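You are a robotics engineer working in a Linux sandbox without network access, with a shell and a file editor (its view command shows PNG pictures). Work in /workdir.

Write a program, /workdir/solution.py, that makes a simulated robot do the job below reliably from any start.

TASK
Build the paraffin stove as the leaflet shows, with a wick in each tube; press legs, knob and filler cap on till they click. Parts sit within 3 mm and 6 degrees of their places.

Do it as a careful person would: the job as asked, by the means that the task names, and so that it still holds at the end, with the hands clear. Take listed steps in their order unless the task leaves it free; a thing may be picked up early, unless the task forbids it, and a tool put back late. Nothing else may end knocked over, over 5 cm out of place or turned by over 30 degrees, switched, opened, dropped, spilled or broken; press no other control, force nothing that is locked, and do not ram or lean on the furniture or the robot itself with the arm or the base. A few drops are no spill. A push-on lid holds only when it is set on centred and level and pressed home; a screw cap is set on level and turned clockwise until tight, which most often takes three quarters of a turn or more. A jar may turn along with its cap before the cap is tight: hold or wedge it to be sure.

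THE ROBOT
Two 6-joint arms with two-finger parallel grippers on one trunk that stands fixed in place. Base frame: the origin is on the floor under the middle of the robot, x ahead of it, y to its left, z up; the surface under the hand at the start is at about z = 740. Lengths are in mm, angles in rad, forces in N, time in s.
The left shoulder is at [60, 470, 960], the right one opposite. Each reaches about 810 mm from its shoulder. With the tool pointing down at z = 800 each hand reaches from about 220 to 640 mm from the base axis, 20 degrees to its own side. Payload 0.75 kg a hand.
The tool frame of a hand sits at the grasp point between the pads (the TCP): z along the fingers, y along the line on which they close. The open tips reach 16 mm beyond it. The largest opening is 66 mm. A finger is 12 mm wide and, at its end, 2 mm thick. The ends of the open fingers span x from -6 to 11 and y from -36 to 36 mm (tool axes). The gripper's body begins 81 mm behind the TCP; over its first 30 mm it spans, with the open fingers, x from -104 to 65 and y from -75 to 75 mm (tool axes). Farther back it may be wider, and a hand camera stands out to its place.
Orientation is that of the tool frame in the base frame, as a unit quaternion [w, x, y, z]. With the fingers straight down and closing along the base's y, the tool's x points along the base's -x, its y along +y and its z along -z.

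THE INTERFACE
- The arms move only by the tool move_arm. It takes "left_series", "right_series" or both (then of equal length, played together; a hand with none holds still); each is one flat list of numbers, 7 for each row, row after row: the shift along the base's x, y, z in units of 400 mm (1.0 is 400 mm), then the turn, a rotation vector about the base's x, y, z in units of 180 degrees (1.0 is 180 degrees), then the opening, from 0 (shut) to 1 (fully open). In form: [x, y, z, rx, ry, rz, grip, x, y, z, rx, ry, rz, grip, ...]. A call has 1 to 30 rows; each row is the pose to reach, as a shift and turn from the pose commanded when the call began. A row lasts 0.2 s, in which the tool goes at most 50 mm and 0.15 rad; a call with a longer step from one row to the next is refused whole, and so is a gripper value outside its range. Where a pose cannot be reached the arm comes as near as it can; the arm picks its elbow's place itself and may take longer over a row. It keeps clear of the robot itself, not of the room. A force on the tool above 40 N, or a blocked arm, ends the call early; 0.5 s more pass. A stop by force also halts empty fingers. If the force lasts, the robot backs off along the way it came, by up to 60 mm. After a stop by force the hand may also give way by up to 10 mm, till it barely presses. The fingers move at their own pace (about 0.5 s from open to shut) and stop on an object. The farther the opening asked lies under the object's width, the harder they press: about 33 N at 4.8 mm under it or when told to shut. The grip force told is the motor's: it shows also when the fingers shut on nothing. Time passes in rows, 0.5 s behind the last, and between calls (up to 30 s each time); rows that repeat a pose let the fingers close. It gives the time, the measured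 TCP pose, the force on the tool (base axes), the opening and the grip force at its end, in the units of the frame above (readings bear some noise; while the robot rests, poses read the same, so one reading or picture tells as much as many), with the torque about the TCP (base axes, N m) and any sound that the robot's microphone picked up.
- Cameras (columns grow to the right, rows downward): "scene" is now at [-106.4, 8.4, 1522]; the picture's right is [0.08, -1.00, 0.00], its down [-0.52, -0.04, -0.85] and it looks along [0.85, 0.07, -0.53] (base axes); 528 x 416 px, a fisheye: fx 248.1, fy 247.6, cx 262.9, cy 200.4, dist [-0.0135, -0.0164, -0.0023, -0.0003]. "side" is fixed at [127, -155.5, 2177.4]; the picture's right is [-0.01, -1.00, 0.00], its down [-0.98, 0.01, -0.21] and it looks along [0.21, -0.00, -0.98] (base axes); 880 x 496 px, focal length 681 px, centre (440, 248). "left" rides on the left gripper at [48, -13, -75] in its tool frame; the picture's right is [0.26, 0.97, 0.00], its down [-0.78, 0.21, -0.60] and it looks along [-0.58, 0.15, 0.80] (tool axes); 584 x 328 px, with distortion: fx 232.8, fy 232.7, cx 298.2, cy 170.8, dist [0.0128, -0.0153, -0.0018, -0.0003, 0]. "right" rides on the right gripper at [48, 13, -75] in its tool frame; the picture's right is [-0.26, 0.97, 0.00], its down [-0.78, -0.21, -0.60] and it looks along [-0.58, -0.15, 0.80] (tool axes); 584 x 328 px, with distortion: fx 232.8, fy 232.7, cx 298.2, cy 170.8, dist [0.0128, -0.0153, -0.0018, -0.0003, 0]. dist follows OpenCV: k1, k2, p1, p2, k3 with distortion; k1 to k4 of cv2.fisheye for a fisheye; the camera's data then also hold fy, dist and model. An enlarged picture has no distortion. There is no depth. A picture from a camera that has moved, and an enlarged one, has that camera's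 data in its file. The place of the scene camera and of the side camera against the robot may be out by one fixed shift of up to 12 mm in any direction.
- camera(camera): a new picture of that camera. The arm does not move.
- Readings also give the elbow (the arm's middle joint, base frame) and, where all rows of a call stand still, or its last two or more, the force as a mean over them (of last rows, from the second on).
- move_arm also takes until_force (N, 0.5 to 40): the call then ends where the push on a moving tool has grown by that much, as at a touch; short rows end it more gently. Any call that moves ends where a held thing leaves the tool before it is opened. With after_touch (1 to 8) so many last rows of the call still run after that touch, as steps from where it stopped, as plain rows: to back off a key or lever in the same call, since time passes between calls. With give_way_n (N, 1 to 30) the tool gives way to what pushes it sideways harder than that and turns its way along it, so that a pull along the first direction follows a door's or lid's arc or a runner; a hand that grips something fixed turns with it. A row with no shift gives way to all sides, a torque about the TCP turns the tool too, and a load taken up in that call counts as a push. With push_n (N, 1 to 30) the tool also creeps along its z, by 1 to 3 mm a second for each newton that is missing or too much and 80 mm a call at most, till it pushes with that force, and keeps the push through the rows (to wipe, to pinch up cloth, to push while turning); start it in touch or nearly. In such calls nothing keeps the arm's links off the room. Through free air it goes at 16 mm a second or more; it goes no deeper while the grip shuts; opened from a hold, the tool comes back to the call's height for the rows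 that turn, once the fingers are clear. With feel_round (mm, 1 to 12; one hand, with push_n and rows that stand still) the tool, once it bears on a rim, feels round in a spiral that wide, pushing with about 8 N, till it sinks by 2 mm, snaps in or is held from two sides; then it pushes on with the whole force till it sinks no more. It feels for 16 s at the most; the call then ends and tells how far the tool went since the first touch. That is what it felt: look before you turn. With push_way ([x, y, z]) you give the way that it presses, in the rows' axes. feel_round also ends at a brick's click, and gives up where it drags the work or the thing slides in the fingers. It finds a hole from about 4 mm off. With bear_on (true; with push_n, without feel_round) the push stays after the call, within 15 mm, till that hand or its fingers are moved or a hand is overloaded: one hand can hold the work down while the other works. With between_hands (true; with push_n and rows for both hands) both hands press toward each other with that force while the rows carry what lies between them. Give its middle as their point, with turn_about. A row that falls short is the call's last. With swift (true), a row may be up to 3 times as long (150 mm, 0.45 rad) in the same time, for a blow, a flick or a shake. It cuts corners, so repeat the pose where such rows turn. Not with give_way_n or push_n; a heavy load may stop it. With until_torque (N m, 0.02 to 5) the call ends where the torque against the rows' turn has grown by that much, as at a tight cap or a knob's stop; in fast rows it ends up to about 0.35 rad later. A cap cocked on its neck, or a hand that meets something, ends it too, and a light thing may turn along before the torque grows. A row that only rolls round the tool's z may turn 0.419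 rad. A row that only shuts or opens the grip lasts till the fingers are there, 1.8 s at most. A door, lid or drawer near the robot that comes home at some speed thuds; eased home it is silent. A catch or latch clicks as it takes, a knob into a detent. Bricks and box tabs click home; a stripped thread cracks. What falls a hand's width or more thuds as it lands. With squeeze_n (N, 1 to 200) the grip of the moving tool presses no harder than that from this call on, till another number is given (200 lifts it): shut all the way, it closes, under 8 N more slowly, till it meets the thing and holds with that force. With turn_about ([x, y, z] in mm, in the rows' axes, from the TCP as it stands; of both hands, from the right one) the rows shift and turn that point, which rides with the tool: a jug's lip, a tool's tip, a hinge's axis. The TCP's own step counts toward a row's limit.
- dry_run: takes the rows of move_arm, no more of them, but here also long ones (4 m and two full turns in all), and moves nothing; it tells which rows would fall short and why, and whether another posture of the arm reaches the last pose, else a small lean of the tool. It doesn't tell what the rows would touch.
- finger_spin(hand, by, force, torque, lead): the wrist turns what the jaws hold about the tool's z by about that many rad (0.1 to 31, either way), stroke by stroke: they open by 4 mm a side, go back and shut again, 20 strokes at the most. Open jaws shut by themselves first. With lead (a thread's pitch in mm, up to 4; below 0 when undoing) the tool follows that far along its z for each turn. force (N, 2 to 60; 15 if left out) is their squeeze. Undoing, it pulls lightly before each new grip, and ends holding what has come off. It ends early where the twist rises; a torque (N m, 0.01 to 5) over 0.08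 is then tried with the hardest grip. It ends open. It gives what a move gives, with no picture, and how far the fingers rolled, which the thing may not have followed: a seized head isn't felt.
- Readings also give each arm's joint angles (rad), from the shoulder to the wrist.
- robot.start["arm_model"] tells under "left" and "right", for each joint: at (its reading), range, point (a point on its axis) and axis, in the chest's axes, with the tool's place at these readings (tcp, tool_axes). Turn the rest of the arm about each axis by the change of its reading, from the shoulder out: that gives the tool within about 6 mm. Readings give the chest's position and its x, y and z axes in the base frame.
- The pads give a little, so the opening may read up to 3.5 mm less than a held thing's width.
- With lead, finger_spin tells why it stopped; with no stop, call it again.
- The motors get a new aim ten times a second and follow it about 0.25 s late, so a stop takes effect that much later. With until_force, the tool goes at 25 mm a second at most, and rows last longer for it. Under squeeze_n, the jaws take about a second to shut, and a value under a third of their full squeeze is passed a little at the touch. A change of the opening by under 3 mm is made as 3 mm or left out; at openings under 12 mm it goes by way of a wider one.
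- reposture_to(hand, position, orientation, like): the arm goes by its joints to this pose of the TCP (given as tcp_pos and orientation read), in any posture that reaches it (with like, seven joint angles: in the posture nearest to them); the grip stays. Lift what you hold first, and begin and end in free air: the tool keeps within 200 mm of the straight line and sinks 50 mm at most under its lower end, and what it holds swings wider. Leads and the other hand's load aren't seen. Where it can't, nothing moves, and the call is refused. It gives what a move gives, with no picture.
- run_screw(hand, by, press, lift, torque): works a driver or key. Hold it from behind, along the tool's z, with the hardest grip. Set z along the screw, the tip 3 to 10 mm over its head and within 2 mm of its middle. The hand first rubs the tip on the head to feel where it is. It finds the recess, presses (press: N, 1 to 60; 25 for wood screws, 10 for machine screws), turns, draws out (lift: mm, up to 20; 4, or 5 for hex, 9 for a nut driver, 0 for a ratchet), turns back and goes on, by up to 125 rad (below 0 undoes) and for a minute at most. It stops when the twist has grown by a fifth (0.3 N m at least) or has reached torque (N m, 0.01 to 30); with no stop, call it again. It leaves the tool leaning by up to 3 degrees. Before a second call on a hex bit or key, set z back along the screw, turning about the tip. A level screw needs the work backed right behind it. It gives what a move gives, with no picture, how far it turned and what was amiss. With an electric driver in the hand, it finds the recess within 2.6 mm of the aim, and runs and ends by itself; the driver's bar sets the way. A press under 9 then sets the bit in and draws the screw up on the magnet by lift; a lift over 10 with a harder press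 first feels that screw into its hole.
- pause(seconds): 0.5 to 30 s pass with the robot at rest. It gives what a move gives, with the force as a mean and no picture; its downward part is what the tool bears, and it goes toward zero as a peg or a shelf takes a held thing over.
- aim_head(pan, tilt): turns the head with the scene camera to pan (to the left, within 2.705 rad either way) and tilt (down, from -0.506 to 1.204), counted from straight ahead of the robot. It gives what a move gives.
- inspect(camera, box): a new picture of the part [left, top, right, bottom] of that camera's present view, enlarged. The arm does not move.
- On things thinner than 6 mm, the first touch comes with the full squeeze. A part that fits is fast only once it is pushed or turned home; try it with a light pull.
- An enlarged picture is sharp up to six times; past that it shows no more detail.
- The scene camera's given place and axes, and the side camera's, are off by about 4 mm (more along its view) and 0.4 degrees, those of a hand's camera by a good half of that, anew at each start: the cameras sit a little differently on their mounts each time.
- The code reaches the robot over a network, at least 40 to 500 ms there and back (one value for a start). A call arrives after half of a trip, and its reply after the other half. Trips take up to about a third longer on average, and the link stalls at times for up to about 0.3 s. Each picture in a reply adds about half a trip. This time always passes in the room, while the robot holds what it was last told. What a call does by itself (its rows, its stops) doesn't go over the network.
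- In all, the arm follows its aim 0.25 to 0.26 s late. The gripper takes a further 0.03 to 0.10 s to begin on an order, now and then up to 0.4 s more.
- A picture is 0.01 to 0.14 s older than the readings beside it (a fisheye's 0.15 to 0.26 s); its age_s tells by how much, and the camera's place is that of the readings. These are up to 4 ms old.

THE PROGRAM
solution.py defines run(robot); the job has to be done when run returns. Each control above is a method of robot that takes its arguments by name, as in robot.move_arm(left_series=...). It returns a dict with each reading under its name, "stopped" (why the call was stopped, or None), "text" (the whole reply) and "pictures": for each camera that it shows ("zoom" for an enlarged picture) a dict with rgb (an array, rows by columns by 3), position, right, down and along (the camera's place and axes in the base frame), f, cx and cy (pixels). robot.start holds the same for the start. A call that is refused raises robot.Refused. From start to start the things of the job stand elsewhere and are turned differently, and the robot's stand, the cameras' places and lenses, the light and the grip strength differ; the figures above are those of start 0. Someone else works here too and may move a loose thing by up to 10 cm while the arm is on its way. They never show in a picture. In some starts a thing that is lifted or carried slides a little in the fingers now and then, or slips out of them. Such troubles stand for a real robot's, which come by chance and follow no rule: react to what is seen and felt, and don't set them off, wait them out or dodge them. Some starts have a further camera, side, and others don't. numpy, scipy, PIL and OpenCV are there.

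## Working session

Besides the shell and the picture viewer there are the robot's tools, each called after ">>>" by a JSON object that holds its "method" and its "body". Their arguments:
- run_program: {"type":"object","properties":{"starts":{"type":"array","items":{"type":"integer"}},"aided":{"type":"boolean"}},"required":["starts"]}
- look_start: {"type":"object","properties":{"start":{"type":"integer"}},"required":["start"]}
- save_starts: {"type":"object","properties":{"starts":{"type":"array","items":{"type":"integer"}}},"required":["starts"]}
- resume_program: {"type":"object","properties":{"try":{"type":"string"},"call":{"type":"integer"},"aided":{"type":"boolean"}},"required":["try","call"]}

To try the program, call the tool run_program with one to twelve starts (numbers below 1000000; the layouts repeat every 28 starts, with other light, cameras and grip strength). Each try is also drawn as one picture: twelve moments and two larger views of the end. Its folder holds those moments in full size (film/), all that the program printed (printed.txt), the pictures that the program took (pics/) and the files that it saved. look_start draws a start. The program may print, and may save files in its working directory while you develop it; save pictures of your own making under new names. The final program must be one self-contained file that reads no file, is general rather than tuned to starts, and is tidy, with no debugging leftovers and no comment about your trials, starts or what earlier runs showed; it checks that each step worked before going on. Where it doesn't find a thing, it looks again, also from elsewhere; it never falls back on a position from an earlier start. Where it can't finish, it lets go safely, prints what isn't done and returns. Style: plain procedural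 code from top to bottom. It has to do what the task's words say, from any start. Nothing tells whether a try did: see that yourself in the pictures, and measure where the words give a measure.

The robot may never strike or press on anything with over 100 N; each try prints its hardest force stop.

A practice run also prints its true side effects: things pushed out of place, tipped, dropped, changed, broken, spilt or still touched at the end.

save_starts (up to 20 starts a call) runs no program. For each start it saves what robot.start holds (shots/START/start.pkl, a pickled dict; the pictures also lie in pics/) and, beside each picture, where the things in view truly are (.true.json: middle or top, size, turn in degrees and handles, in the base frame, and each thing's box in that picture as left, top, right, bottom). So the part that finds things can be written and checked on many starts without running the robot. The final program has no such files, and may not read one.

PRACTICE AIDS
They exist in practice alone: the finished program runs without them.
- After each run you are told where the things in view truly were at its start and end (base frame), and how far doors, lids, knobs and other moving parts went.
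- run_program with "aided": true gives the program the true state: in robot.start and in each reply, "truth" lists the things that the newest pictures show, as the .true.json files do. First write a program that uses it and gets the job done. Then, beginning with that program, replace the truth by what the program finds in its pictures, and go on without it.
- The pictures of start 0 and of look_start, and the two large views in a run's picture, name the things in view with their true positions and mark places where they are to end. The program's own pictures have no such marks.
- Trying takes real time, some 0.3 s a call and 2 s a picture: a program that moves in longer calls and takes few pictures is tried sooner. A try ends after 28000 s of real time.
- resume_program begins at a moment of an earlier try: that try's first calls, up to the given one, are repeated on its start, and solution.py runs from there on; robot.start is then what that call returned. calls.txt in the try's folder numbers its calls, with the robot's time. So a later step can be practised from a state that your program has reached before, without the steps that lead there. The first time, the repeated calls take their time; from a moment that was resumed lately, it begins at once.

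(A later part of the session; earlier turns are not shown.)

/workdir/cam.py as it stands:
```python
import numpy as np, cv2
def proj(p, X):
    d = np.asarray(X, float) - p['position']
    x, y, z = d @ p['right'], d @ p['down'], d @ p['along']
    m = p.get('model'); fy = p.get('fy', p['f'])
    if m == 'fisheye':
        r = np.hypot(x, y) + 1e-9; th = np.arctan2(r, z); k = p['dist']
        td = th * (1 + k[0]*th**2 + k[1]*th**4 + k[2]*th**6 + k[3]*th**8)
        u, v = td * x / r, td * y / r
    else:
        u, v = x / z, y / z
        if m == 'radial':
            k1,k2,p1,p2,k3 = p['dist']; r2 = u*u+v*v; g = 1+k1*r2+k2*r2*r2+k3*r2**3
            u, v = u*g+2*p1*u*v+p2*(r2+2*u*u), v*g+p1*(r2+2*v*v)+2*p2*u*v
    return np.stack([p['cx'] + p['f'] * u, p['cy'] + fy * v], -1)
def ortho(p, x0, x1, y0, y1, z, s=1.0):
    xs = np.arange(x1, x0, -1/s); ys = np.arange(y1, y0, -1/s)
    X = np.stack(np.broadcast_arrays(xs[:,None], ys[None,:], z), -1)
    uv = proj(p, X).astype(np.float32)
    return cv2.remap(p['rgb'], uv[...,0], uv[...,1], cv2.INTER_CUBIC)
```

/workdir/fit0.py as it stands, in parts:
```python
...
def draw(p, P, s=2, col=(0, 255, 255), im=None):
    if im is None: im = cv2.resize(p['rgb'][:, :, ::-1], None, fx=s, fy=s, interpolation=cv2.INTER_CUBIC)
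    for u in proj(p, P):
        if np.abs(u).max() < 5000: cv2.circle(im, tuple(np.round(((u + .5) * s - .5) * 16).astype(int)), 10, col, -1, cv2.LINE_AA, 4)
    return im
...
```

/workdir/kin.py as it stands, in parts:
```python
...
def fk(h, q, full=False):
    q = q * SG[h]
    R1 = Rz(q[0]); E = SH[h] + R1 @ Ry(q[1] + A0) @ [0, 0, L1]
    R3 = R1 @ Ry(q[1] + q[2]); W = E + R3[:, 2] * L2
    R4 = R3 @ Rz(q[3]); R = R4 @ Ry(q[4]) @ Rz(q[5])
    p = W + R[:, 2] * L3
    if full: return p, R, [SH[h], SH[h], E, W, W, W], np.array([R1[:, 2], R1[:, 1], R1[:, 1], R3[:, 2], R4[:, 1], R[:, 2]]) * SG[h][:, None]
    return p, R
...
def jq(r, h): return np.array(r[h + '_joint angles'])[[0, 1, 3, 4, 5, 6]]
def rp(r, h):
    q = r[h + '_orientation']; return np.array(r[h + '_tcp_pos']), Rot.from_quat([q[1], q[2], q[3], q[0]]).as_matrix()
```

View /workdir/pics/b.png

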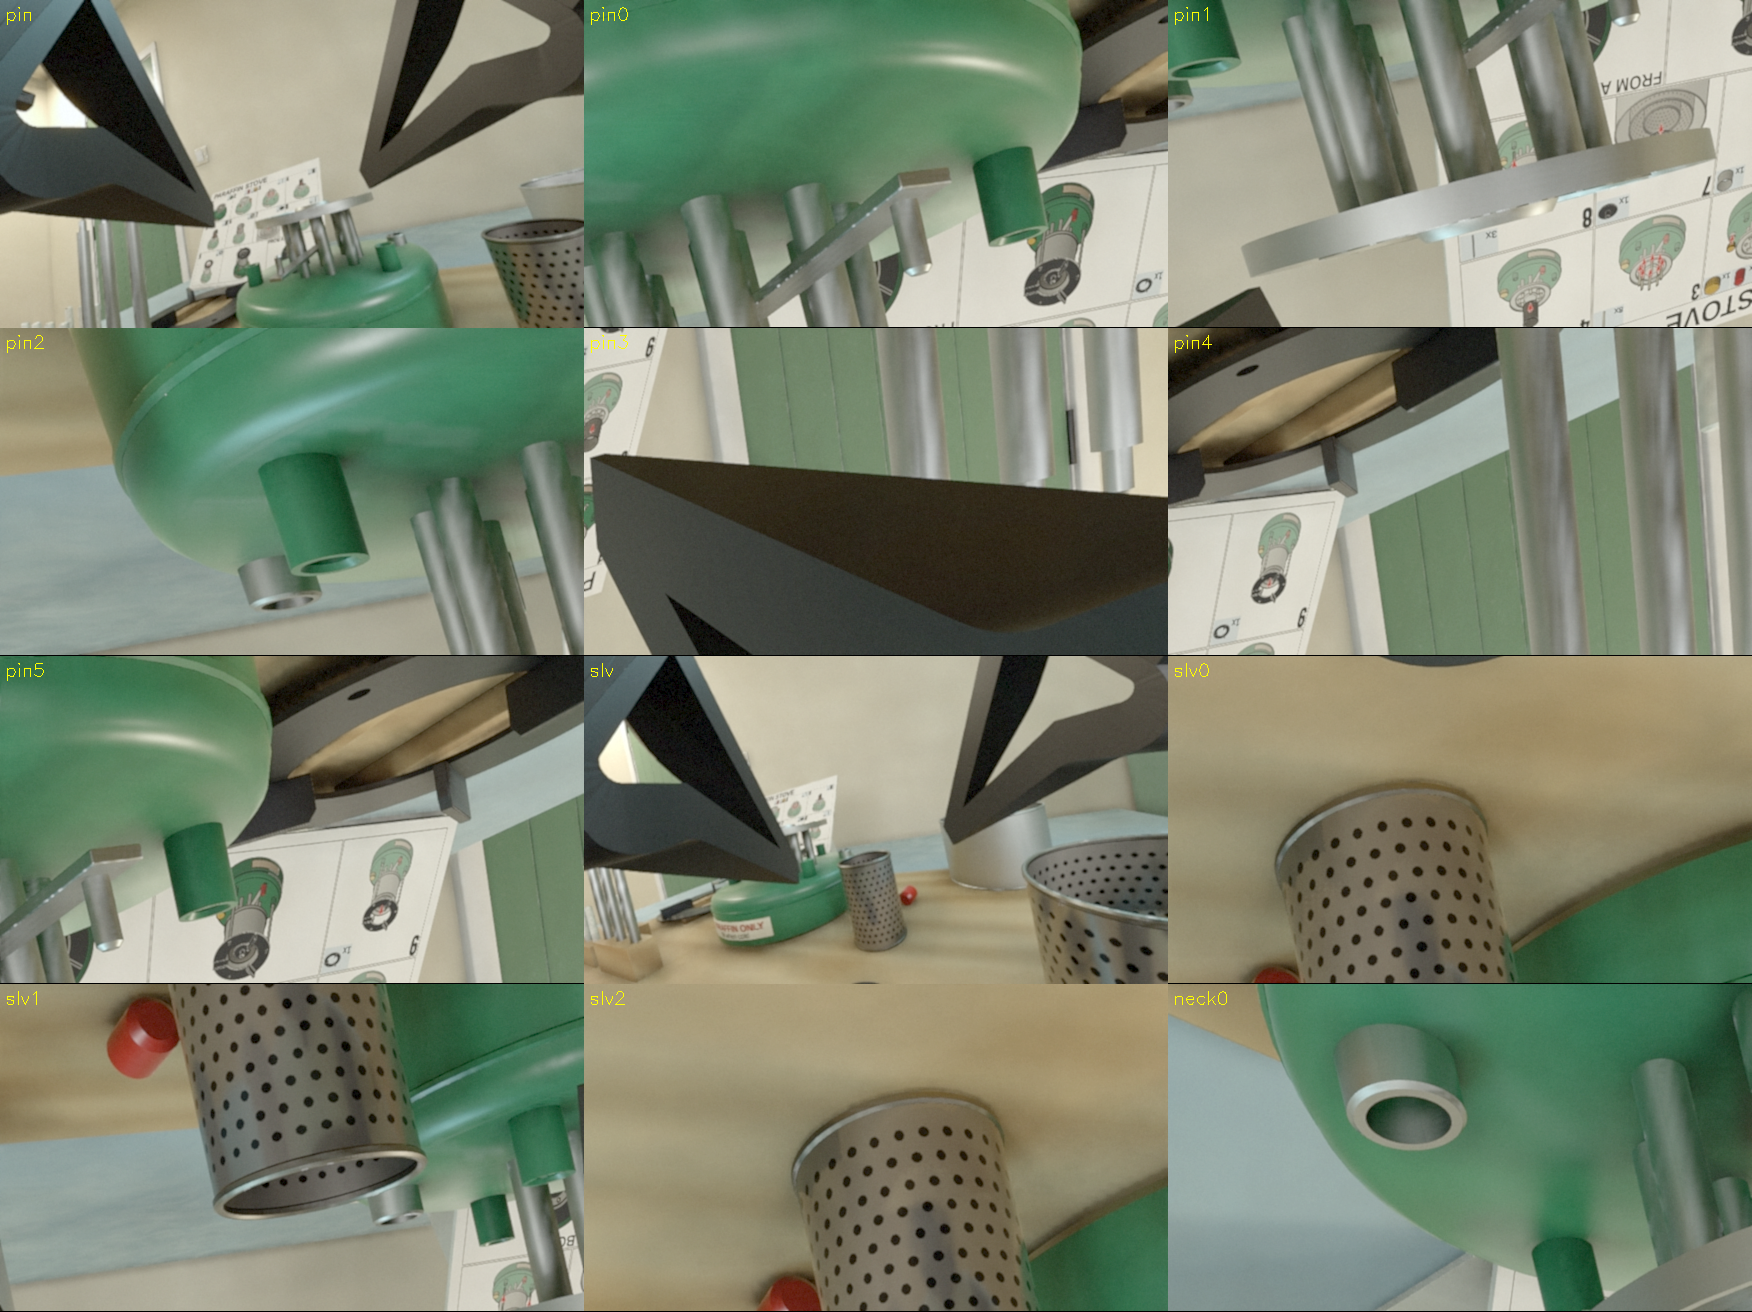

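View /workdir/pics/a.png

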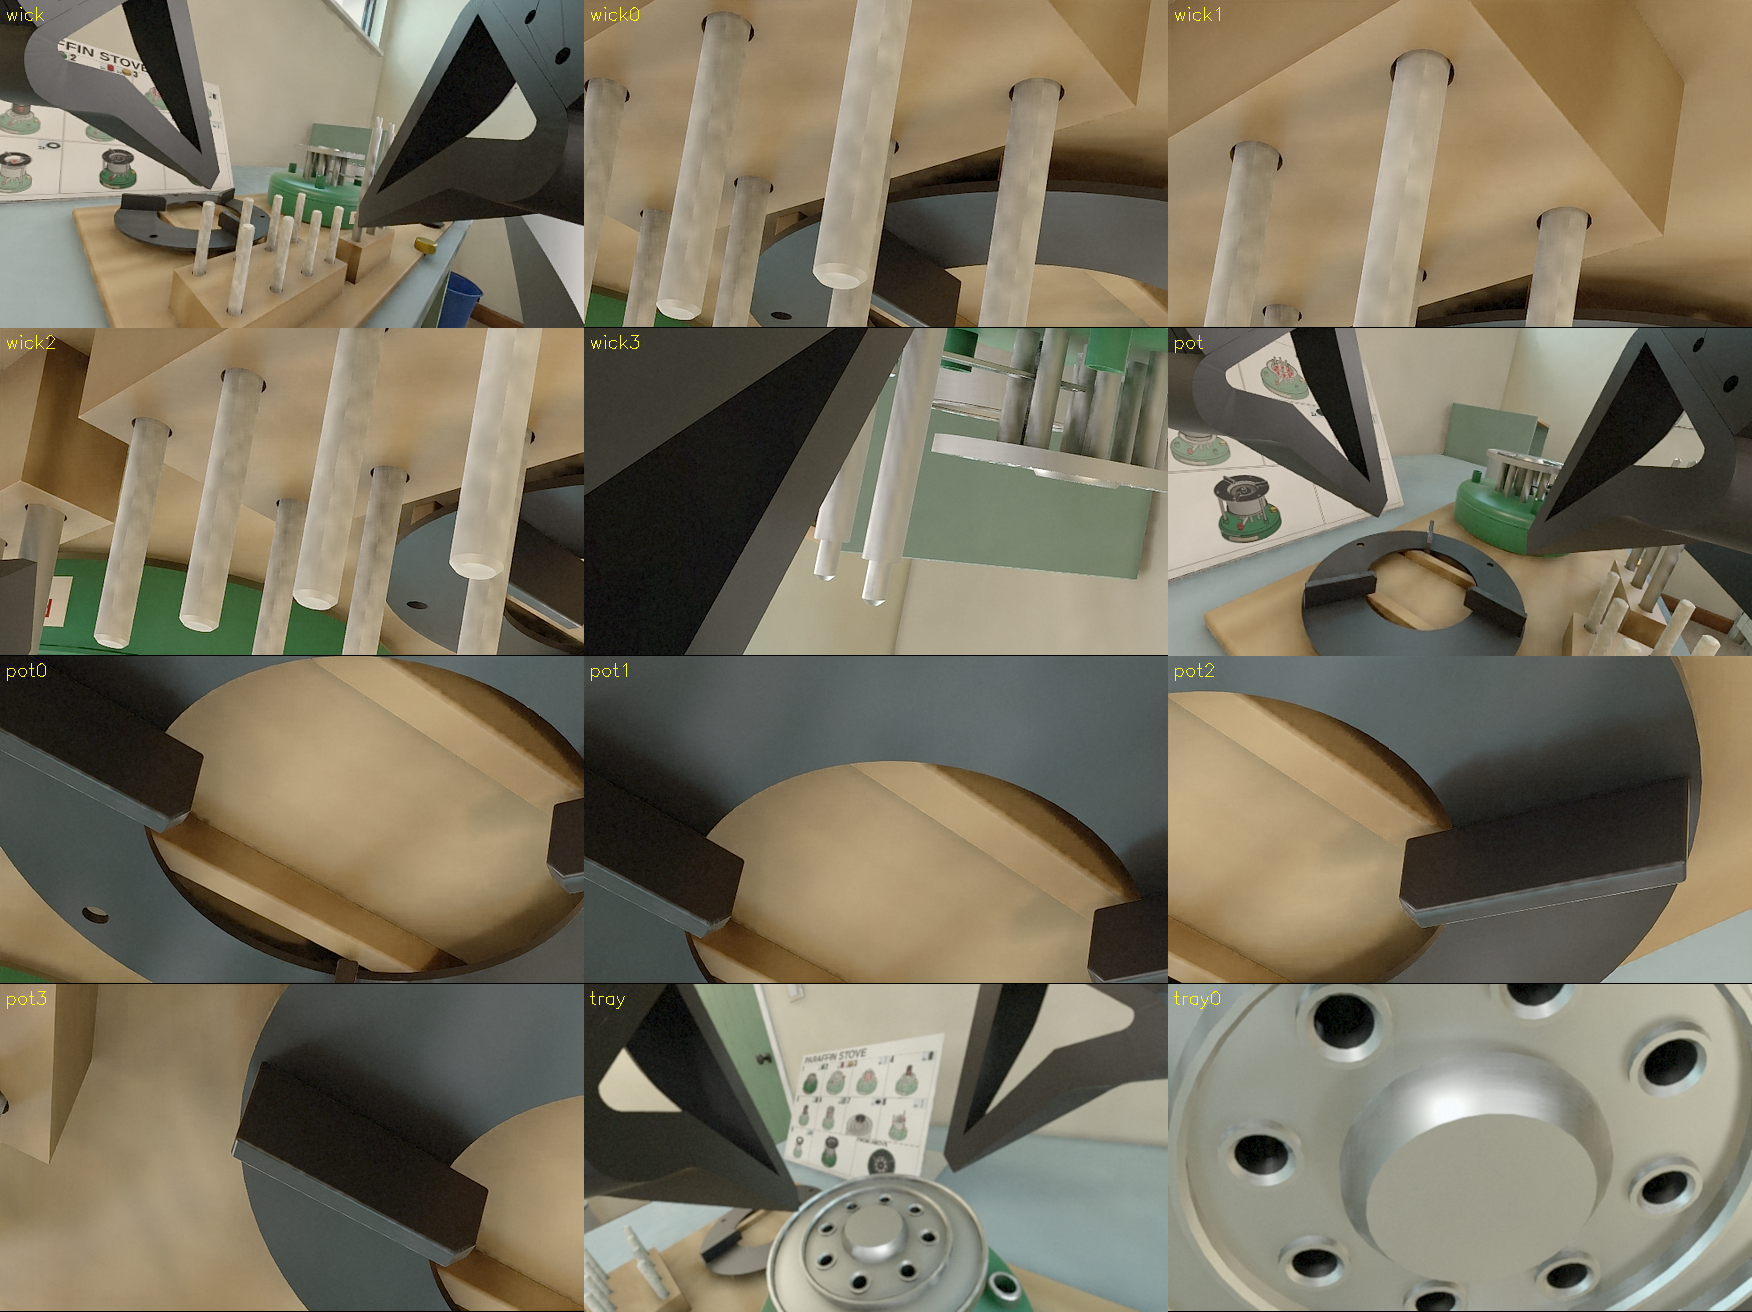

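```bash
cd /workdir; cat ba5.py; python3 ba5.py 2>&1 | tail -30; python3 - <<'E'
import pickle
p,r,rd=pickle.load(open('runs/009_start11/g0.pkl','rb'))
print({k:v for k,v in p.items() if k!='rgb'}); print(r); print({k:v for k,v in rd.items() if k!='text'})
p,r,rd=pickle.load(open('runs/009_start11/own0.pkl','rb'))
print({k:v for k,v in p.items() if k!='rgb'})
E
```

```text
import pickle,numpy as np
from kin import *
np.set_printoptions(precision=2,suppress=True,linewidth=200)
D=pickle.load(open('D.pkl','rb')); O=np.array([483,-20,752.])
def cols(h,d):
    q=d['q'];p,R,P,A=fk(h,q,True); J=d['J']; c=d['cp']+O; r=np.radians(1)
    C={}
    C['off']=(J*r,3)
    C['sag']=(J[:,1:5]*d['tau'][1:5]*r*np.array([1/8,1/4,1/.5,1/.5]),1.5)
    C['mountp']=(np.r_[R,np.zeros((3,3))],2.5); C['mountr']=(np.r_[np.zeros((3,3)),R]*r,.25)
    C['world']=(np.c_[np.r_[np.eye(3),np.zeros((3,3))],np.r_[np.cross([0,0,1],c-O),0,0,1]*r],.5)
    C['len']=(np.array([np.r_[v/np.linalg.norm(v),0,0,0] for v in (P[2]-P[1],P[3]-P[2])]).T,3)
    C['base']=(np.c_[np.r_[np.eye(3),np.zeros((3,3))],np.array([np.r_[np.cross(e,c-P[0]),e]*r*.1 for e in np.eye(3)[:2]]).T],5)
    C['gain']=(J*r*(q-[.8,.3,1.4,0,1,0]),1)
    C['toolrot']=(np.array([np.r_[np.cross(e,c-p),e]*r for e in R.T]).T,3)
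    C['play']=(J[:,[3,4]]*r*np.sign(d['tau'][3:5]),1)
    return C
for h in D:
  ds=[d for d in D[h] if d['name'] not in ('right4',)]
  for use in (['off','mountp','mountr','world'],['off','sag','mountp','mountr','world'],['off','sag','mountp','mountr','world','len'],['off','sag','mountp','mountr','world','base'],['off','sag','mountp','mountr','world','gain'],['off','sag','mountp','mountr','world','toolrot'],['off','sag','mountp','mountr','world','play'],['off','sag','mountp','mountr','world','len','base','gain','toolrot','play']):
    Ms=[];Ws=[]
    for d in ds:
        C=cols(h,d); Ms.append(np.hstack([C[u][0] for u in use])); sig=np.concatenate([[C[u][1]]*C[u][0].shape[1] for u in use])
        Ws.append(np.linalg.inv(np.linalg.inv(d['H'])*1.0+d['J']@d['J'].T*.0005**2))
    H=sum(M.T@W@M for M,W in zip(Ms,Ws))+np.diag(1/sig**2); b=sum(M.T@W@d['x'] for M,W,d in zip(Ms,Ws,ds)); x=np.linalg.solve(H,b)
    E=np.array([d['x']-M@x for M,d in zip(Ms,ds)]); chi=np.array([e@W@e for e,W in zip(E,Ws)])
    Et=np.array([e[:3]+np.cross(e[3:],np.array([0,0,128])-d['cp']) for e,d in zip(E,ds)])
    print(h,use[4:],'chi',np.median(chi).round(1),chi.mean().round(1),'pos@tank',Et.std(0),'rot',np.degrees(E[:,3:].std(0)))
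    k=0;s=''
    for u in use: n=C[u][0].shape[1]; s+=f' {u}{x[k:k+n]}'; k+=n
    print('      ',s)
left ['world'] chi 8.6 11.4 pos@tank [0.45 0.4  0.54] rot [0.18 0.16 0.13]
        off[ 0.41  0.82  0.03 -3.04  2.34  0.88] sag[-0.34 -0.12 -0.12 -0.05] mountp[ 0.48  0.7  -2.05] mountr[0.17 0.18 0.01] world[ 3.   -3.44  1.69 -0.22]
left ['world', 'len'] chi 9.7 10.5 pos@tank [0.5  0.41 0.54] rot [0.18 0.15 0.12]
        off[ 0.41  0.88  0.44 -3.02  2.39  0.83] sag[-0.51 -0.41 -0.07 -0.06] mountp[0.76 0.42 0.05] mountr[0.11 0.15 0.  ] world[ 0.77 -0.87  0.58 -0.17] len[4.19 1.06]
left ['world', 'base'] chi 2.2 2.8 pos@tank [0.23 0.22 0.38] rot [0.15 0.13 0.11]
        off[ 0.6   0.7   0.66 -2.89  2.45  1.23] sag[-0.11 -0.6  -0.    0.04] mountp[ 1.59  0.17 -3.67] mountr[ 0.09 -0.02 -0.01] world[ 0.06 -0.04  0.   -0.23] base[ 6.17 -4.23  0.11  1.82 -6.37]
left ['world', 'gain'] chi 9.3 10.8 pos@tank [0.41 0.31 0.53] rot [0.19 0.19 0.15]
        off[ 0.45  2.31 -1.23 -3.03  2.22  0.86] sag[-1.58  0.85  0.41 -0.01] mountp[ 0.11  0.61 -4.14] mountr[0.1  0.19 0.01] world[ 2.31 -2.65  2.01 -0.21] gain[-0.48  0.73  0.14  0.61  0.16 -0.04]
left ['world', 'toolrot'] chi 8.6 11.5 pos@tank [0.45 0.4  0.54] rot [0.18 0.16 0.13]
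        off[ 0.41  0.82  0.04 -3.04  2.34  0.44] sag[-0.34 -0.13 -0.12 -0.05] mountp[ 0.73  0.52 -1.86] mountr[ 0.02 -0.01  0.01] world[ 2.99 -3.44  1.67 -0.21] toolrot[ 0.16  0.2  -0.44]
left ['world', 'play'] chi 9.6 11.4 pos@tank [0.43 0.41 0.54] rot [0.18 0.16 0.13]
        off[ 0.41  0.83  0.09 -3.05  2.33  0.88] sag[-0.36 -0.2  -0.16 -0.08] mountp[ 0.5   0.7  -2.06] mountr[0.18 0.19 0.  ] world[ 2.99 -3.43  1.69 -0.22] play[0.03 0.03]
left ['world', 'len', 'base', 'gain', 'toolrot', 'play'] chi 1.4 2.2 pos@tank [0.2  0.19 0.3 ] rot [0.15 0.12 0.1 ]
        off[ 0.6   1.62  0.47 -2.9   2.39  0.62] sag[-1.45 -0.17  0.01 -0.01] mountp[ 1.51  0.02 -4.66] mountr[-0.   -0.02 -0.  ] world[ 0.06 -0.04 -0.01 -0.21] len[0.74 1.39] base[ 5.59 -3.8  -0.85  2.43 -5.74] gain[-0.24  0.53 -0.34  0.15 -0.1   0.03] toolrot[ 0.07  0.01 -0.62] play[ 0.04 -0.02]
right [] chi 9.3 10.5 pos@tank [0.3  0.37 0.67] rot [0.22 0.24 0.32]
        off[-0.74 -0.01 -0.19  1.12  1.89 -0.49] mountp[-0.98  2.42  2.42] mountr[ 0.1  -0.12 -0.01] world[1.48 1.48 0.02 0.71]
right ['world'] chi 9.0 10.4 pos@tank [0.31 0.38 0.6 ] rot [0.22 0.24 0.32]
        off[-0.74  0.17 -0.24  1.12  1.89 -0.47] sag[-0.18  0.02  0.    0.  ] mountp[-0.99  2.47  2.61] mountr[ 0.11 -0.12 -0.02] world[1.28 1.26 0.2  0.73]
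right ['world', 'len'] chi 8.9 10.2 pos@tank [0.31 0.39 0.55] rot [0.23 0.25 0.31]
        off[-0.74  0.36 -0.23  1.13  1.88 -0.45] sag[-0.32 -0.09  0.01  0.02] mountp[-0.86  2.54  2.77] mountr[ 0.12 -0.14 -0.01] world[ 1.21  1.18 -0.23  0.75] len[ 0.61 -0.63]
right ['world', 'base'] chi 6.5 9.1 pos@tank [0.27 0.32 0.62] rot [0.24 0.24 0.32]
        off[-0.46 -0.36 -0.1   1.1   1.92 -0.63] sag[-0.1   0.07 -0.08 -0.08] mountp[-0.5   2.46  1.93] mountr[ 0.11 -0.17 -0.01] world[0.05 0.   0.   0.35] base[ 4.62  0.07  0.45 -1.92  3.73]
right ['world', 'gain'] chi 4.4 8.2 pos@tank [0.2  0.3  0.48] rot [0.23 0.23 0.32]
        off[-0.74 -0.03 -0.11  1.1   1.74 -0.55] sag[ 0.43 -0.26 -0.05 -0.04] mountp[-0.87  2.22  0.86] mountr[ 0.05 -0.13 -0.01] world[1.   0.97 0.1  0.65] gain[-0.49 -0.83 -0.33 -0.02 -0.23 -0.04]
right ['world', 'toolrot'] chi 9.0 10.4 pos@tank [0.31 0.38 0.6 ] rot [0.22 0.24 0.32]
        off[-0.74  0.17 -0.24  1.12  1.89 -0.24] sag[-0.18  0.02  0.01  0.  ] mountp[-1.03  2.4   2.58] mountr[ 0.05 -0.09 -0.01] world[1.28 1.26 0.21 0.73] toolrot[ 0.07 -0.03 -0.24]
right ['world', 'play'] chi 7.7 10.0 pos@tank [0.34 0.41 0.6 ] rot [0.22 0.24 0.32]
        off[-0.73  0.17 -0.26  1.13  1.91 -0.48] sag[-0.2   0.04  0.03  0.12] mountp[-1.14  2.38  2.91] mountr[ 0.15 -0.11 -0.01] world[1.09 1.05 0.23 0.73] play[-0.   -0.13]
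right ['world', 'len', 'base', 'gain', 'toolrot', 'play'] chi 3.1 6.3 pos@tank [0.18 0.25 0.32] rot [0.23 0.24 0.31]
        off[-0.47 -0.36  0.03  1.08  1.98 -0.33] sag[ 0.23 -0.45 -0.1   0.03] mountp[-0.73  2.1  -2.96] mountr[ 0.01 -0.06 -0.01] world[ 0.08  0.04 -0.03  0.31] len[-1.52 -3.87] base[ 8.02  4.16 -3.01 -1.73  3.73] gain[-0.18 -0.45 -0.06 -0.02  0.07 -0.04] toolrot[ 0.1  -0.08 -0.33] play[-0.02 -0.06]
{'position': array([ 348.9,  231.8, 1125.4]), 'right': array([ 0.9628, -0.0666, -0.2621]), 'down': array([0.2692, 0.3283, 0.9054]), 'along': array([ 0.0257, -0.9422,  0.3341]), 'f': 465.6, 'cx': 296.1, 'cy': 340.5, 'age_s': 0.026}
{'stopped': None, 'text': '2.00 times; it has an f, cx and cy of its own', '2.00 times; it has an f, cx and cy of its own': '', 'truth': [{'name': 'stove tank', 'centre': [480.0, -20.0, 819.0], 'size': [224.0, 230.0, 135.0], 'yaw': -90.0, 'tilt': 0, 'foot_top_z': [752.0, 887.0]}, {'name': 'glass fibre wick', 'centre': [318.0, 315.0, 793.0], 'size': [8.0, 8.0, 83.0], 'yaw': -90.0, 'tilt': 0, 'foot_top_z': [752.0, 835.0]}, {'name': 'glass fibre wick', 'centre': [318.0, 279.0, 793.0], 'size': [8.0, 8.0, 83.0], 'yaw': -90.0, 'tilt': 0, 'foot_top_z': [752.0, 835.0]}, {'name': 'glass fibre wick', 'centre': [318.0, 243.0, 793.0], 'size': [8.0, 8.0, 83.0], 'yaw': -90.0, 'tilt': 0, 'foot_top_z': [752.0, 835.0]}, {'name': 'glass fibre wick', 'centre': [318.0, 207.0, 793.0], 'size': [8.0, 8.0, 83.0], 'yaw': -90.0, 'tilt': 0, 'foot_top_z': [752.0, 835.0]}, {'name': 'glass fibre wick', 'centre': [363.0, 279.0, 793.0], 'size': [8.0, 8.0, 83.0], 'yaw': -90.0, 'tilt': 0, 'foot_top_z': [752.0, 835.0]}, {'name': 'glass fibre wick', 'centre': [363.0, 243.0, 793.0], 'size': [8.0, 8.0, 83.0], 'yaw': -90.0, 'tilt': 0, 'foot_top_z': [752.0, 835.0]}, {'name':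 'glass fibre wick', 'centre': [363.0, 207.0, 793.0], 'size': [8.0, 8.0, 83.0], 'yaw': -90.0, 'tilt': 0, 'foot_top_z': [752.0, 835.0]}, {'name': 'inner sleeve', 'centre': [413.0, -195.0, 794.0], 'size': [58.0, 58.0, 85.0], 'yaw': -90.0, 'tilt': 0, 'foot_top_z': [752.0, 837.0]}, {'name': 'outer sleeve', 'centre': [323.0, -374.0, 797.0], 'size': [100.0, 100.0, 90.0], 'yaw': -140.0, 'tilt': 0, 'foot_top_z': [752.0, 842.0]}, {'name': 'wind shield', 'centre': [582.0, -323.0, 798.0], 'size': [141.0, 141.0, 92.0], 'yaw': -105.0, 'tilt': 0, 'foot_top_z': [752.0, 844.0]}, {'name': 'flame spreader', 'centre': [310.0, -219.0, 766.0], 'size': [59.0, 59.0, 28.0], 'yaw': -168.0, 'tilt': 0, 'foot_top_z': [752.0, 780.0]}, {'name': 'pot stand', 'centre': [508.0, 235.0, 775.0], 'size': [200.0, 200.0, 23.0], 'yaw': -90.0, 'tilt': 0, 'foot_top_z': [764.0, 787.0]}, {'name': 'stove leg', 'centre': [318.0, 155.0, 840.0], 'size': [10.0, 10.0, 177.0], 'yaw': -90.0, 'tilt': 0, 'foot_top_z': [752.0, 929.0]}, {'name': 'stove leg', 'centre': [318.0, 115.0, 840.0], 'size': [10.0, 10.0, 177.0], 'yaw': -90.0, 'tilt': 0, 'foot_top_z': [752.0, 929.0]}, {'name': 'stove leg', 'centre': [318.0, 75.0, 840.0], 'size': [10.0, 10.0, 177.0], 'yaw': -90.0, 'tilt': 0, 'foot_top_z': [752.0, 929.0]}]}
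{'stopped': None, 'time_s': 81.9, 'left_tcp_pos': [349.5, 145.4, 1150.1], 'left_orientation': [0.39, 0.599, 0.527, -0.46], 'left_wrist_force': [-8.2, 5.6, -2.0], 'left_ft_torque': [0.1, 0.07, -0.29], 'left_grip_width': 66.1, 'left_grip_force': 0.1, 'left_joint angles': [0.4, -0.031, 0.0, 1.794, 1.337, 1.276, -1.674], 'left_elbow': [105.9, 450.0, 1262.0], 'right_tcp_pos': [399.4, -103.0, 1091.1], 'right_orientation': [0.374, -0.001, 0.927, -0.011], 'right_wrist_force': [-5.9, -11.4, -5.0], 'right_ft_torque': [-0.16, 0.19, -0.15], 'right_grip_width': 66.1, 'right_grip_force': 0.1, 'right_joint angles': [1.073, 0.213, 0.0, 1.377, -0.714, 1.236, 1.204], 'right_elbow': [117.8, -363.1, 1241.1], 'chest position': [-0.1, 0.1, 960.0], 'chest axes': [[1.0, 0.0, 0.0], [0.0, 1.0, 0.0], [0.0, 0.0, 1.0]], 'head pan, tilt': [0.122, 0.541], 'truth': [{'name': 'stove tank', 'centre': [480.0, -20.0, 819.0], 'size': [224.0, 230.0, 135.0], 'yaw': -90.0, 'tilt': 0, 'foot_top_z': [752.0, 887.0]}, {'name': 'glass fibre wick', 'centre': [318.0, 315.0, 793.0], 'size': [8.0, 8.0, 83.0], 'yaw': -90.0, 'tilt': 0, 'foot_top_z': [752.0, 835.0]}, {'name': 'glass fibre wick', 'centre': [318.0, 279.0, 793.0], 'size': [8.0, 8.0, 83.0], 'yaw': -90.0, 'tilt': 0, 'foot_top_z': [752.0, 835.0]}, {'name': 'glass fibre wick', 'centre': [318.0, 243.0, 793.0], 'size': [8.0, 8.0, 83.0], 'yaw': -90.0, 'tilt': 0, 'foot_top_z': [752.0, 835.0]}, {'name': 'glass fibre wick', 'centre': [318.0, 207.0, 793.0], 'size': [8.0, 8.0, 83.0], 'yaw': -90.0, 'tilt': 0, 'foot_top_z': [752.0, 835.0]}, {'name': 'glass fibre wick', 'centre': [363.0, 279.0, 793.0], 'size': [8.0, 8.0, 83.0], 'yaw': -90.0, 'tilt': 0, 'foot_top_z': [752.0, 835.0]}, {'name': 'glass fibre wick', 'centre': [363.0, 243.0, 793.0], 'size': [8.0, 8.0, 83.0], 'yaw':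 -90.0, 'tilt': 0, 'foot_top_z': [752.0, 835.0]}, {'name': 'glass fibre wick', 'centre': [363.0, 207.0, 793.0], 'size': [8.0, 8.0, 83.0], 'yaw': -90.0, 'tilt': 0, 'foot_top_z': [752.0, 835.0]}, {'name': 'inner sleeve', 'centre': [413.0, -195.0, 794.0], 'size': [58.0, 58.0, 85.0], 'yaw': -90.0, 'tilt': 0, 'foot_top_z': [752.0, 837.0]}, {'name': 'outer sleeve', 'centre': [323.0, -374.0, 797.0], 'size': [100.0, 100.0, 90.0], 'yaw': -140.0, 'tilt': 0, 'foot_top_z': [752.0, 842.0]}, {'name': 'wind shield', 'centre': [582.0, -323.0, 798.0], 'size': [141.0, 141.0, 92.0], 'yaw': -105.0, 'tilt': 0, 'foot_top_z': [752.0, 844.0]}, {'name': 'flame spreader', 'centre': [310.0, -219.0, 766.0], 'size': [59.0, 59.0, 28.0], 'yaw': -168.0, 'tilt': 0, 'foot_top_z': [752.0, 780.0]}, {'name': 'pot stand', 'centre': [508.0, 235.0, 775.0], 'size': [200.0, 200.0, 23.0], 'yaw': -90.0, 'tilt': 0, 'foot_top_z': [764.0, 787.0]}, {'name': 'stove leg', 'centre': [318.0, 155.0, 840.0], 'size': [10.0, 10.0, 177.0], 'yaw': -90.0, 'tilt': 0, 'foot_top_z': [752.0, 929.0]}, {'name': 'stove leg', 'centre': [318.0, 115.0, 840.0], 'size': [10.0, 10.0, 177.0], 'yaw': -90.0, 'tilt': 0, 'foot_top_z': [752.0, 929.0]}, {'name': 'stove leg', 'centre': [318.0, 75.0, 840.0], 'size': [10.0, 10.0, 177.0], 'yaw': -90.0, 'tilt': 0, 'foot_top_z': [752.0, 929.0]}]}
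{'position': array([ 312.7,  -87.4, 1112.2]), 'right': array([0.1844, 0.9686, 0.167 ]), 'down': array([ 0.1358, -0.1934,  0.9717]), 'along': array([ 0.9734, -0.1565, -0.1671]), 'f': 232.8, 'cx': 298.2, 'cy': 170.8, 'fy': 232.7, 'dist': array([ 0.0128, -0.0153, -0.0018, -0.0003,  0.    ]), 'model': 'radial', 'age_s': 0.031}
```

```bash
cd /workdir; python3 - <<'E'
import pickle,numpy as np,cv2
for h in ('right','left'):
    acc=[]
    for s in range(28):
        st=pickle.load(open(f'shots/{s}/start.pkl','rb')); p=st['pictures'][h]
        acc.append(p['rgb']); 
        if s<4: print(h,p['f'],p['cx'],p['cy'],p.get('dist'),st[h+'_grip_width'],p['rgb'].shape)
    m=np.median(acc,0)
    im=(255*(m[:,:,::-1]/255)**.5).astype(np.uint8)
    im2=(255*(acc[3][:,:,::-1]/255)**.5).astype(np.uint8)
    if h=='right': out=[cv2.resize(im,None,fx=2.5,fy=2.5,interpolation=cv2.INTER_CUBIC)[250:],cv2.resize(im2,None,fx=2.5,fy=2.5,interpolation=cv2.INTER_CUBIC)[250:]]
cv2.imwrite('pics/a.png',np.vstack(out))
E
```

```text
right 232.8 298.2 170.8 [ 0.0128 -0.0153 -0.0018 -0.0003  0.    ] 65.9 (328, 584, 3)
right 232.8 298.2 170.8 [ 0.0128 -0.0153 -0.0018 -0.0003  0.    ] 66.0 (328, 584, 3)
right 232.8 298.2 170.8 [ 0.0128 -0.0153 -0.0018 -0.0003  0.    ] 66.0 (328, 584, 3)
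right 232.8 298.2 170.8 [ 0.0128 -0.0153 -0.0018 -0.0003  0.    ] 66.0 (328, 584, 3)
left 232.8 298.2 170.8 [ 0.0128 -0.0153 -0.0018 -0.0003  0.    ] 65.9 (328, 584, 3)
left 232.8 298.2 170.8 [ 0.0128 -0.0153 -0.0018 -0.0003  0.    ] 66.0 (328, 584, 3)
left 232.8 298.2 170.8 [ 0.0128 -0.0153 -0.0018 -0.0003  0.    ] 66.0 (328, 584, 3)
left 232.8 298.2 170.8 [ 0.0128 -0.0153 -0.0018 -0.0003  0.    ] 66.0 (328, 584, 3)
```

View /workdir/pics/a.png

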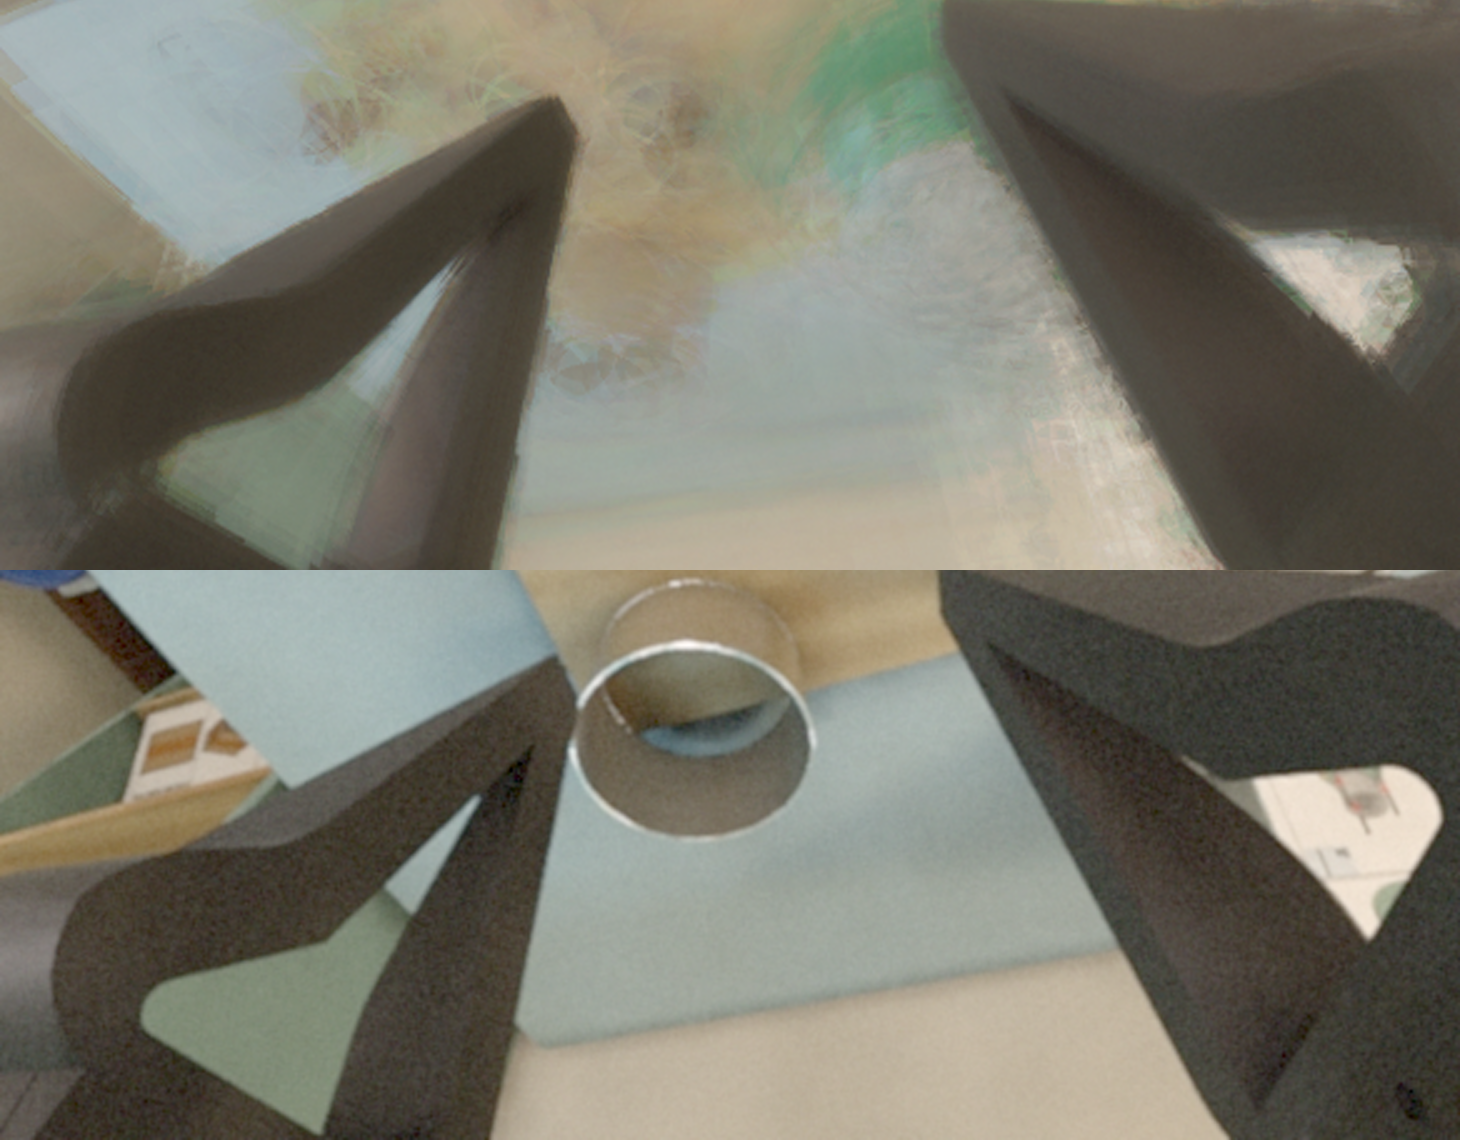

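```bash
cd /workdir; cat > t_fing.py <<'E'
import pickle,numpy as np,cv2
from kin import *
from cam import proj
from scipy.optimize import least_squares
np.set_printoptions(precision=1,suppress=True,linewidth=200)
st=pickle.load(open('shots/3/start.pkl','rb')); p=st['pictures']['right']; t,R=rp(st,'right')
q=dict(p,position=R.T@(p['position']-t),right=R.T@p['right'],down=R.T@p['down'],along=R.T@p['along'])
print(q['position'],[np.round(q[k],4).tolist() for k in ('right','down','along')])
pts={'A':((557,657),(938,563)),'B':((577,703),(942,613)),'apex':((535,742),(985,640)),'kink':((272,847),(1200,647)),'wk':((327,941),(1228,778)),'wr':((142,1015),(1442,815)),'bulge':((80,905),(1350,598))}
for k,(a,b) in pts.items():
    a,b=[np.array([(u[0]+.5)/2.5-.5,(u[1]-320+.5)/2.5-.5]) for u in (a,b)]
    r=least_squares(lambda x:np.r_[proj(q,x*[1,-1,1])-a,proj(q,x)-b],[0,33,0.]); print(k,r.x,r.fun)
# averaged camera mount
for h in ('left','right'):
    M=[]
    for s in range(28):
        st=pickle.load(open(f'shots/{s}/start.pkl','rb')); p=st['pictures'][h]; t,R=fk(h,jq(st,h))
        M.append(np.r_[R.T@(p['position']-t),R.T@p['right'],R.T@p['down'],R.T@p['along']])
    print(h,np.round(np.mean(M,0),4).tolist(),np.round(np.std(M,0),4).tolist())
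E
python3 t_fing.py; python3 - <<'E'
import pickle,numpy as np,cv2
ims=[]
for n,b in (('g0',(250,130,500,328)),('gc2',(290,60,570,300)),('g2',(290,60,570,300))):
    im=pickle.load(open(f'/workdir/runs/009_start11/{n}.pkl','rb'))[0]['rgb'][::-1,::-1,::-1]
    im=(255*(im/255.)**0.5).astype(np.uint8)[b[1]:b[3],b[0]:b[2]]
    im=cv2.resize(im,None,fx=2.5,fy=2.5,interpolation=cv2.INTER_CUBIC); ims.append(cv2.copyMakeBorder(im,0,600-im.shape[0],0,0,0))
cv2.imwrite('/workdir/pics/a.png',np.hstack(ims))
E
```

```text
[ 48.2  12.3 -74.9] [[-0.2573, 0.9663, 0.0002], [-0.7761, -0.2064, -0.596], [-0.5757, -0.1535, 0.8031]]
A [ 7.9 34.7 21.9] [ 0.1  0.4 -0.1 -0.3]
B [-1.  34.5 20.3] [-0.2 -0.7  0.1  0.6]
apex [ 1.9 36.5  3.7] [ 0.   0.2 -0.  -0.1]
kink [ 22.8  37.4 -39.1] [-0.1 -0.3  0.   0.2]
wk [ 10.1  41.5 -39.4] [ 0.   0.1 -0.  -0.1]
wr [ 18.7  42.6 -52.5] [ 0.5  3.4 -0.5 -2.4]
bulge [ 31.8  34.8 -51.6] [-1.6 -7.8  1.2  5.4]
left [47.9635, -12.319, -75.5027, 0.2568, 0.9665, -0.0001, -0.775, 0.2059, -0.5975, -0.5774, 0.1535, 0.8019] [0.3664, 0.2642, 0.4018, 0.0011, 0.0003, 0.0014, 0.0007, 0.0013, 0.0008, 0.0009, 0.0012, 0.0006]
right [47.9843, 12.4115, -74.8274, -0.2566, 0.9665, -0.0005, -0.7748, -0.206, -0.5977, -0.5778, -0.153, 0.8018] [0.6473, 0.5564, 0.3122, 0.0011, 0.0003, 0.0014, 0.0007, 0.0013, 0.0008, 0.0009, 0.0012, 0.0006]
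```

```bash
cd /workdir; cat > t_fing2.py <<'E'
import pickle,numpy as np,cv2
from kin import *
from fit0 import *
np.set_printoptions(precision=2,suppress=True,linewidth=200)
def own(p,h):
    s=1 if h=='right' else -1
    R=np.array([[-.2567*s,.9665,0],[-.7749,-.206*s,-.5976],[-.5776,-.1533*s,.8018]])
    return dict(p,position=np.array([48,12.4*s,-75.]),right=R[0],down=R[1],along=R[2])
# points: A,B tip corners; C back end of -x edge; D outer A; E outer +x edge back; W apex; K window kink; 
P0=np.array([[9.8,33,17],[1.3,33,16],[-25,38,-35],[9.8,34.5,17],[24,48,-40],[4,35,0],[12,40,-41]],float)
SEG=[(0,1,4),(1,2,25),(3,4,25),(5,6,0)]
def pts(P,w):
    X=[];T=[]
    for a,b,n in SEG:
        for s in (1,-1):
            if n:
                t=((np.arange(n)+1)/(n+1))[:,None]; A=(P[a]+[0,w/2-33,0])*[1,s,1];B=(P[b]+[0,w/2-33,0])*[1,s,1]
                X.append(A+t*(B-A)); T.append(np.tile((B-A)/np.linalg.norm(B-A),(n,1)))
    return np.vstack(X),np.vstack(T)
if __name__=='__main__':
    st=pickle.load(open('shots/3/start.pkl','rb')); ims=[]
    for h in ('left','right'):
        q=own(st['pictures'][h],h); ims.append(draw(q,pts(P0,66)[0]))
    cv2.imwrite('pics/a.png',np.vstack(ims))
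E
python3 t_fing2.py
```

```text
(no output)
```

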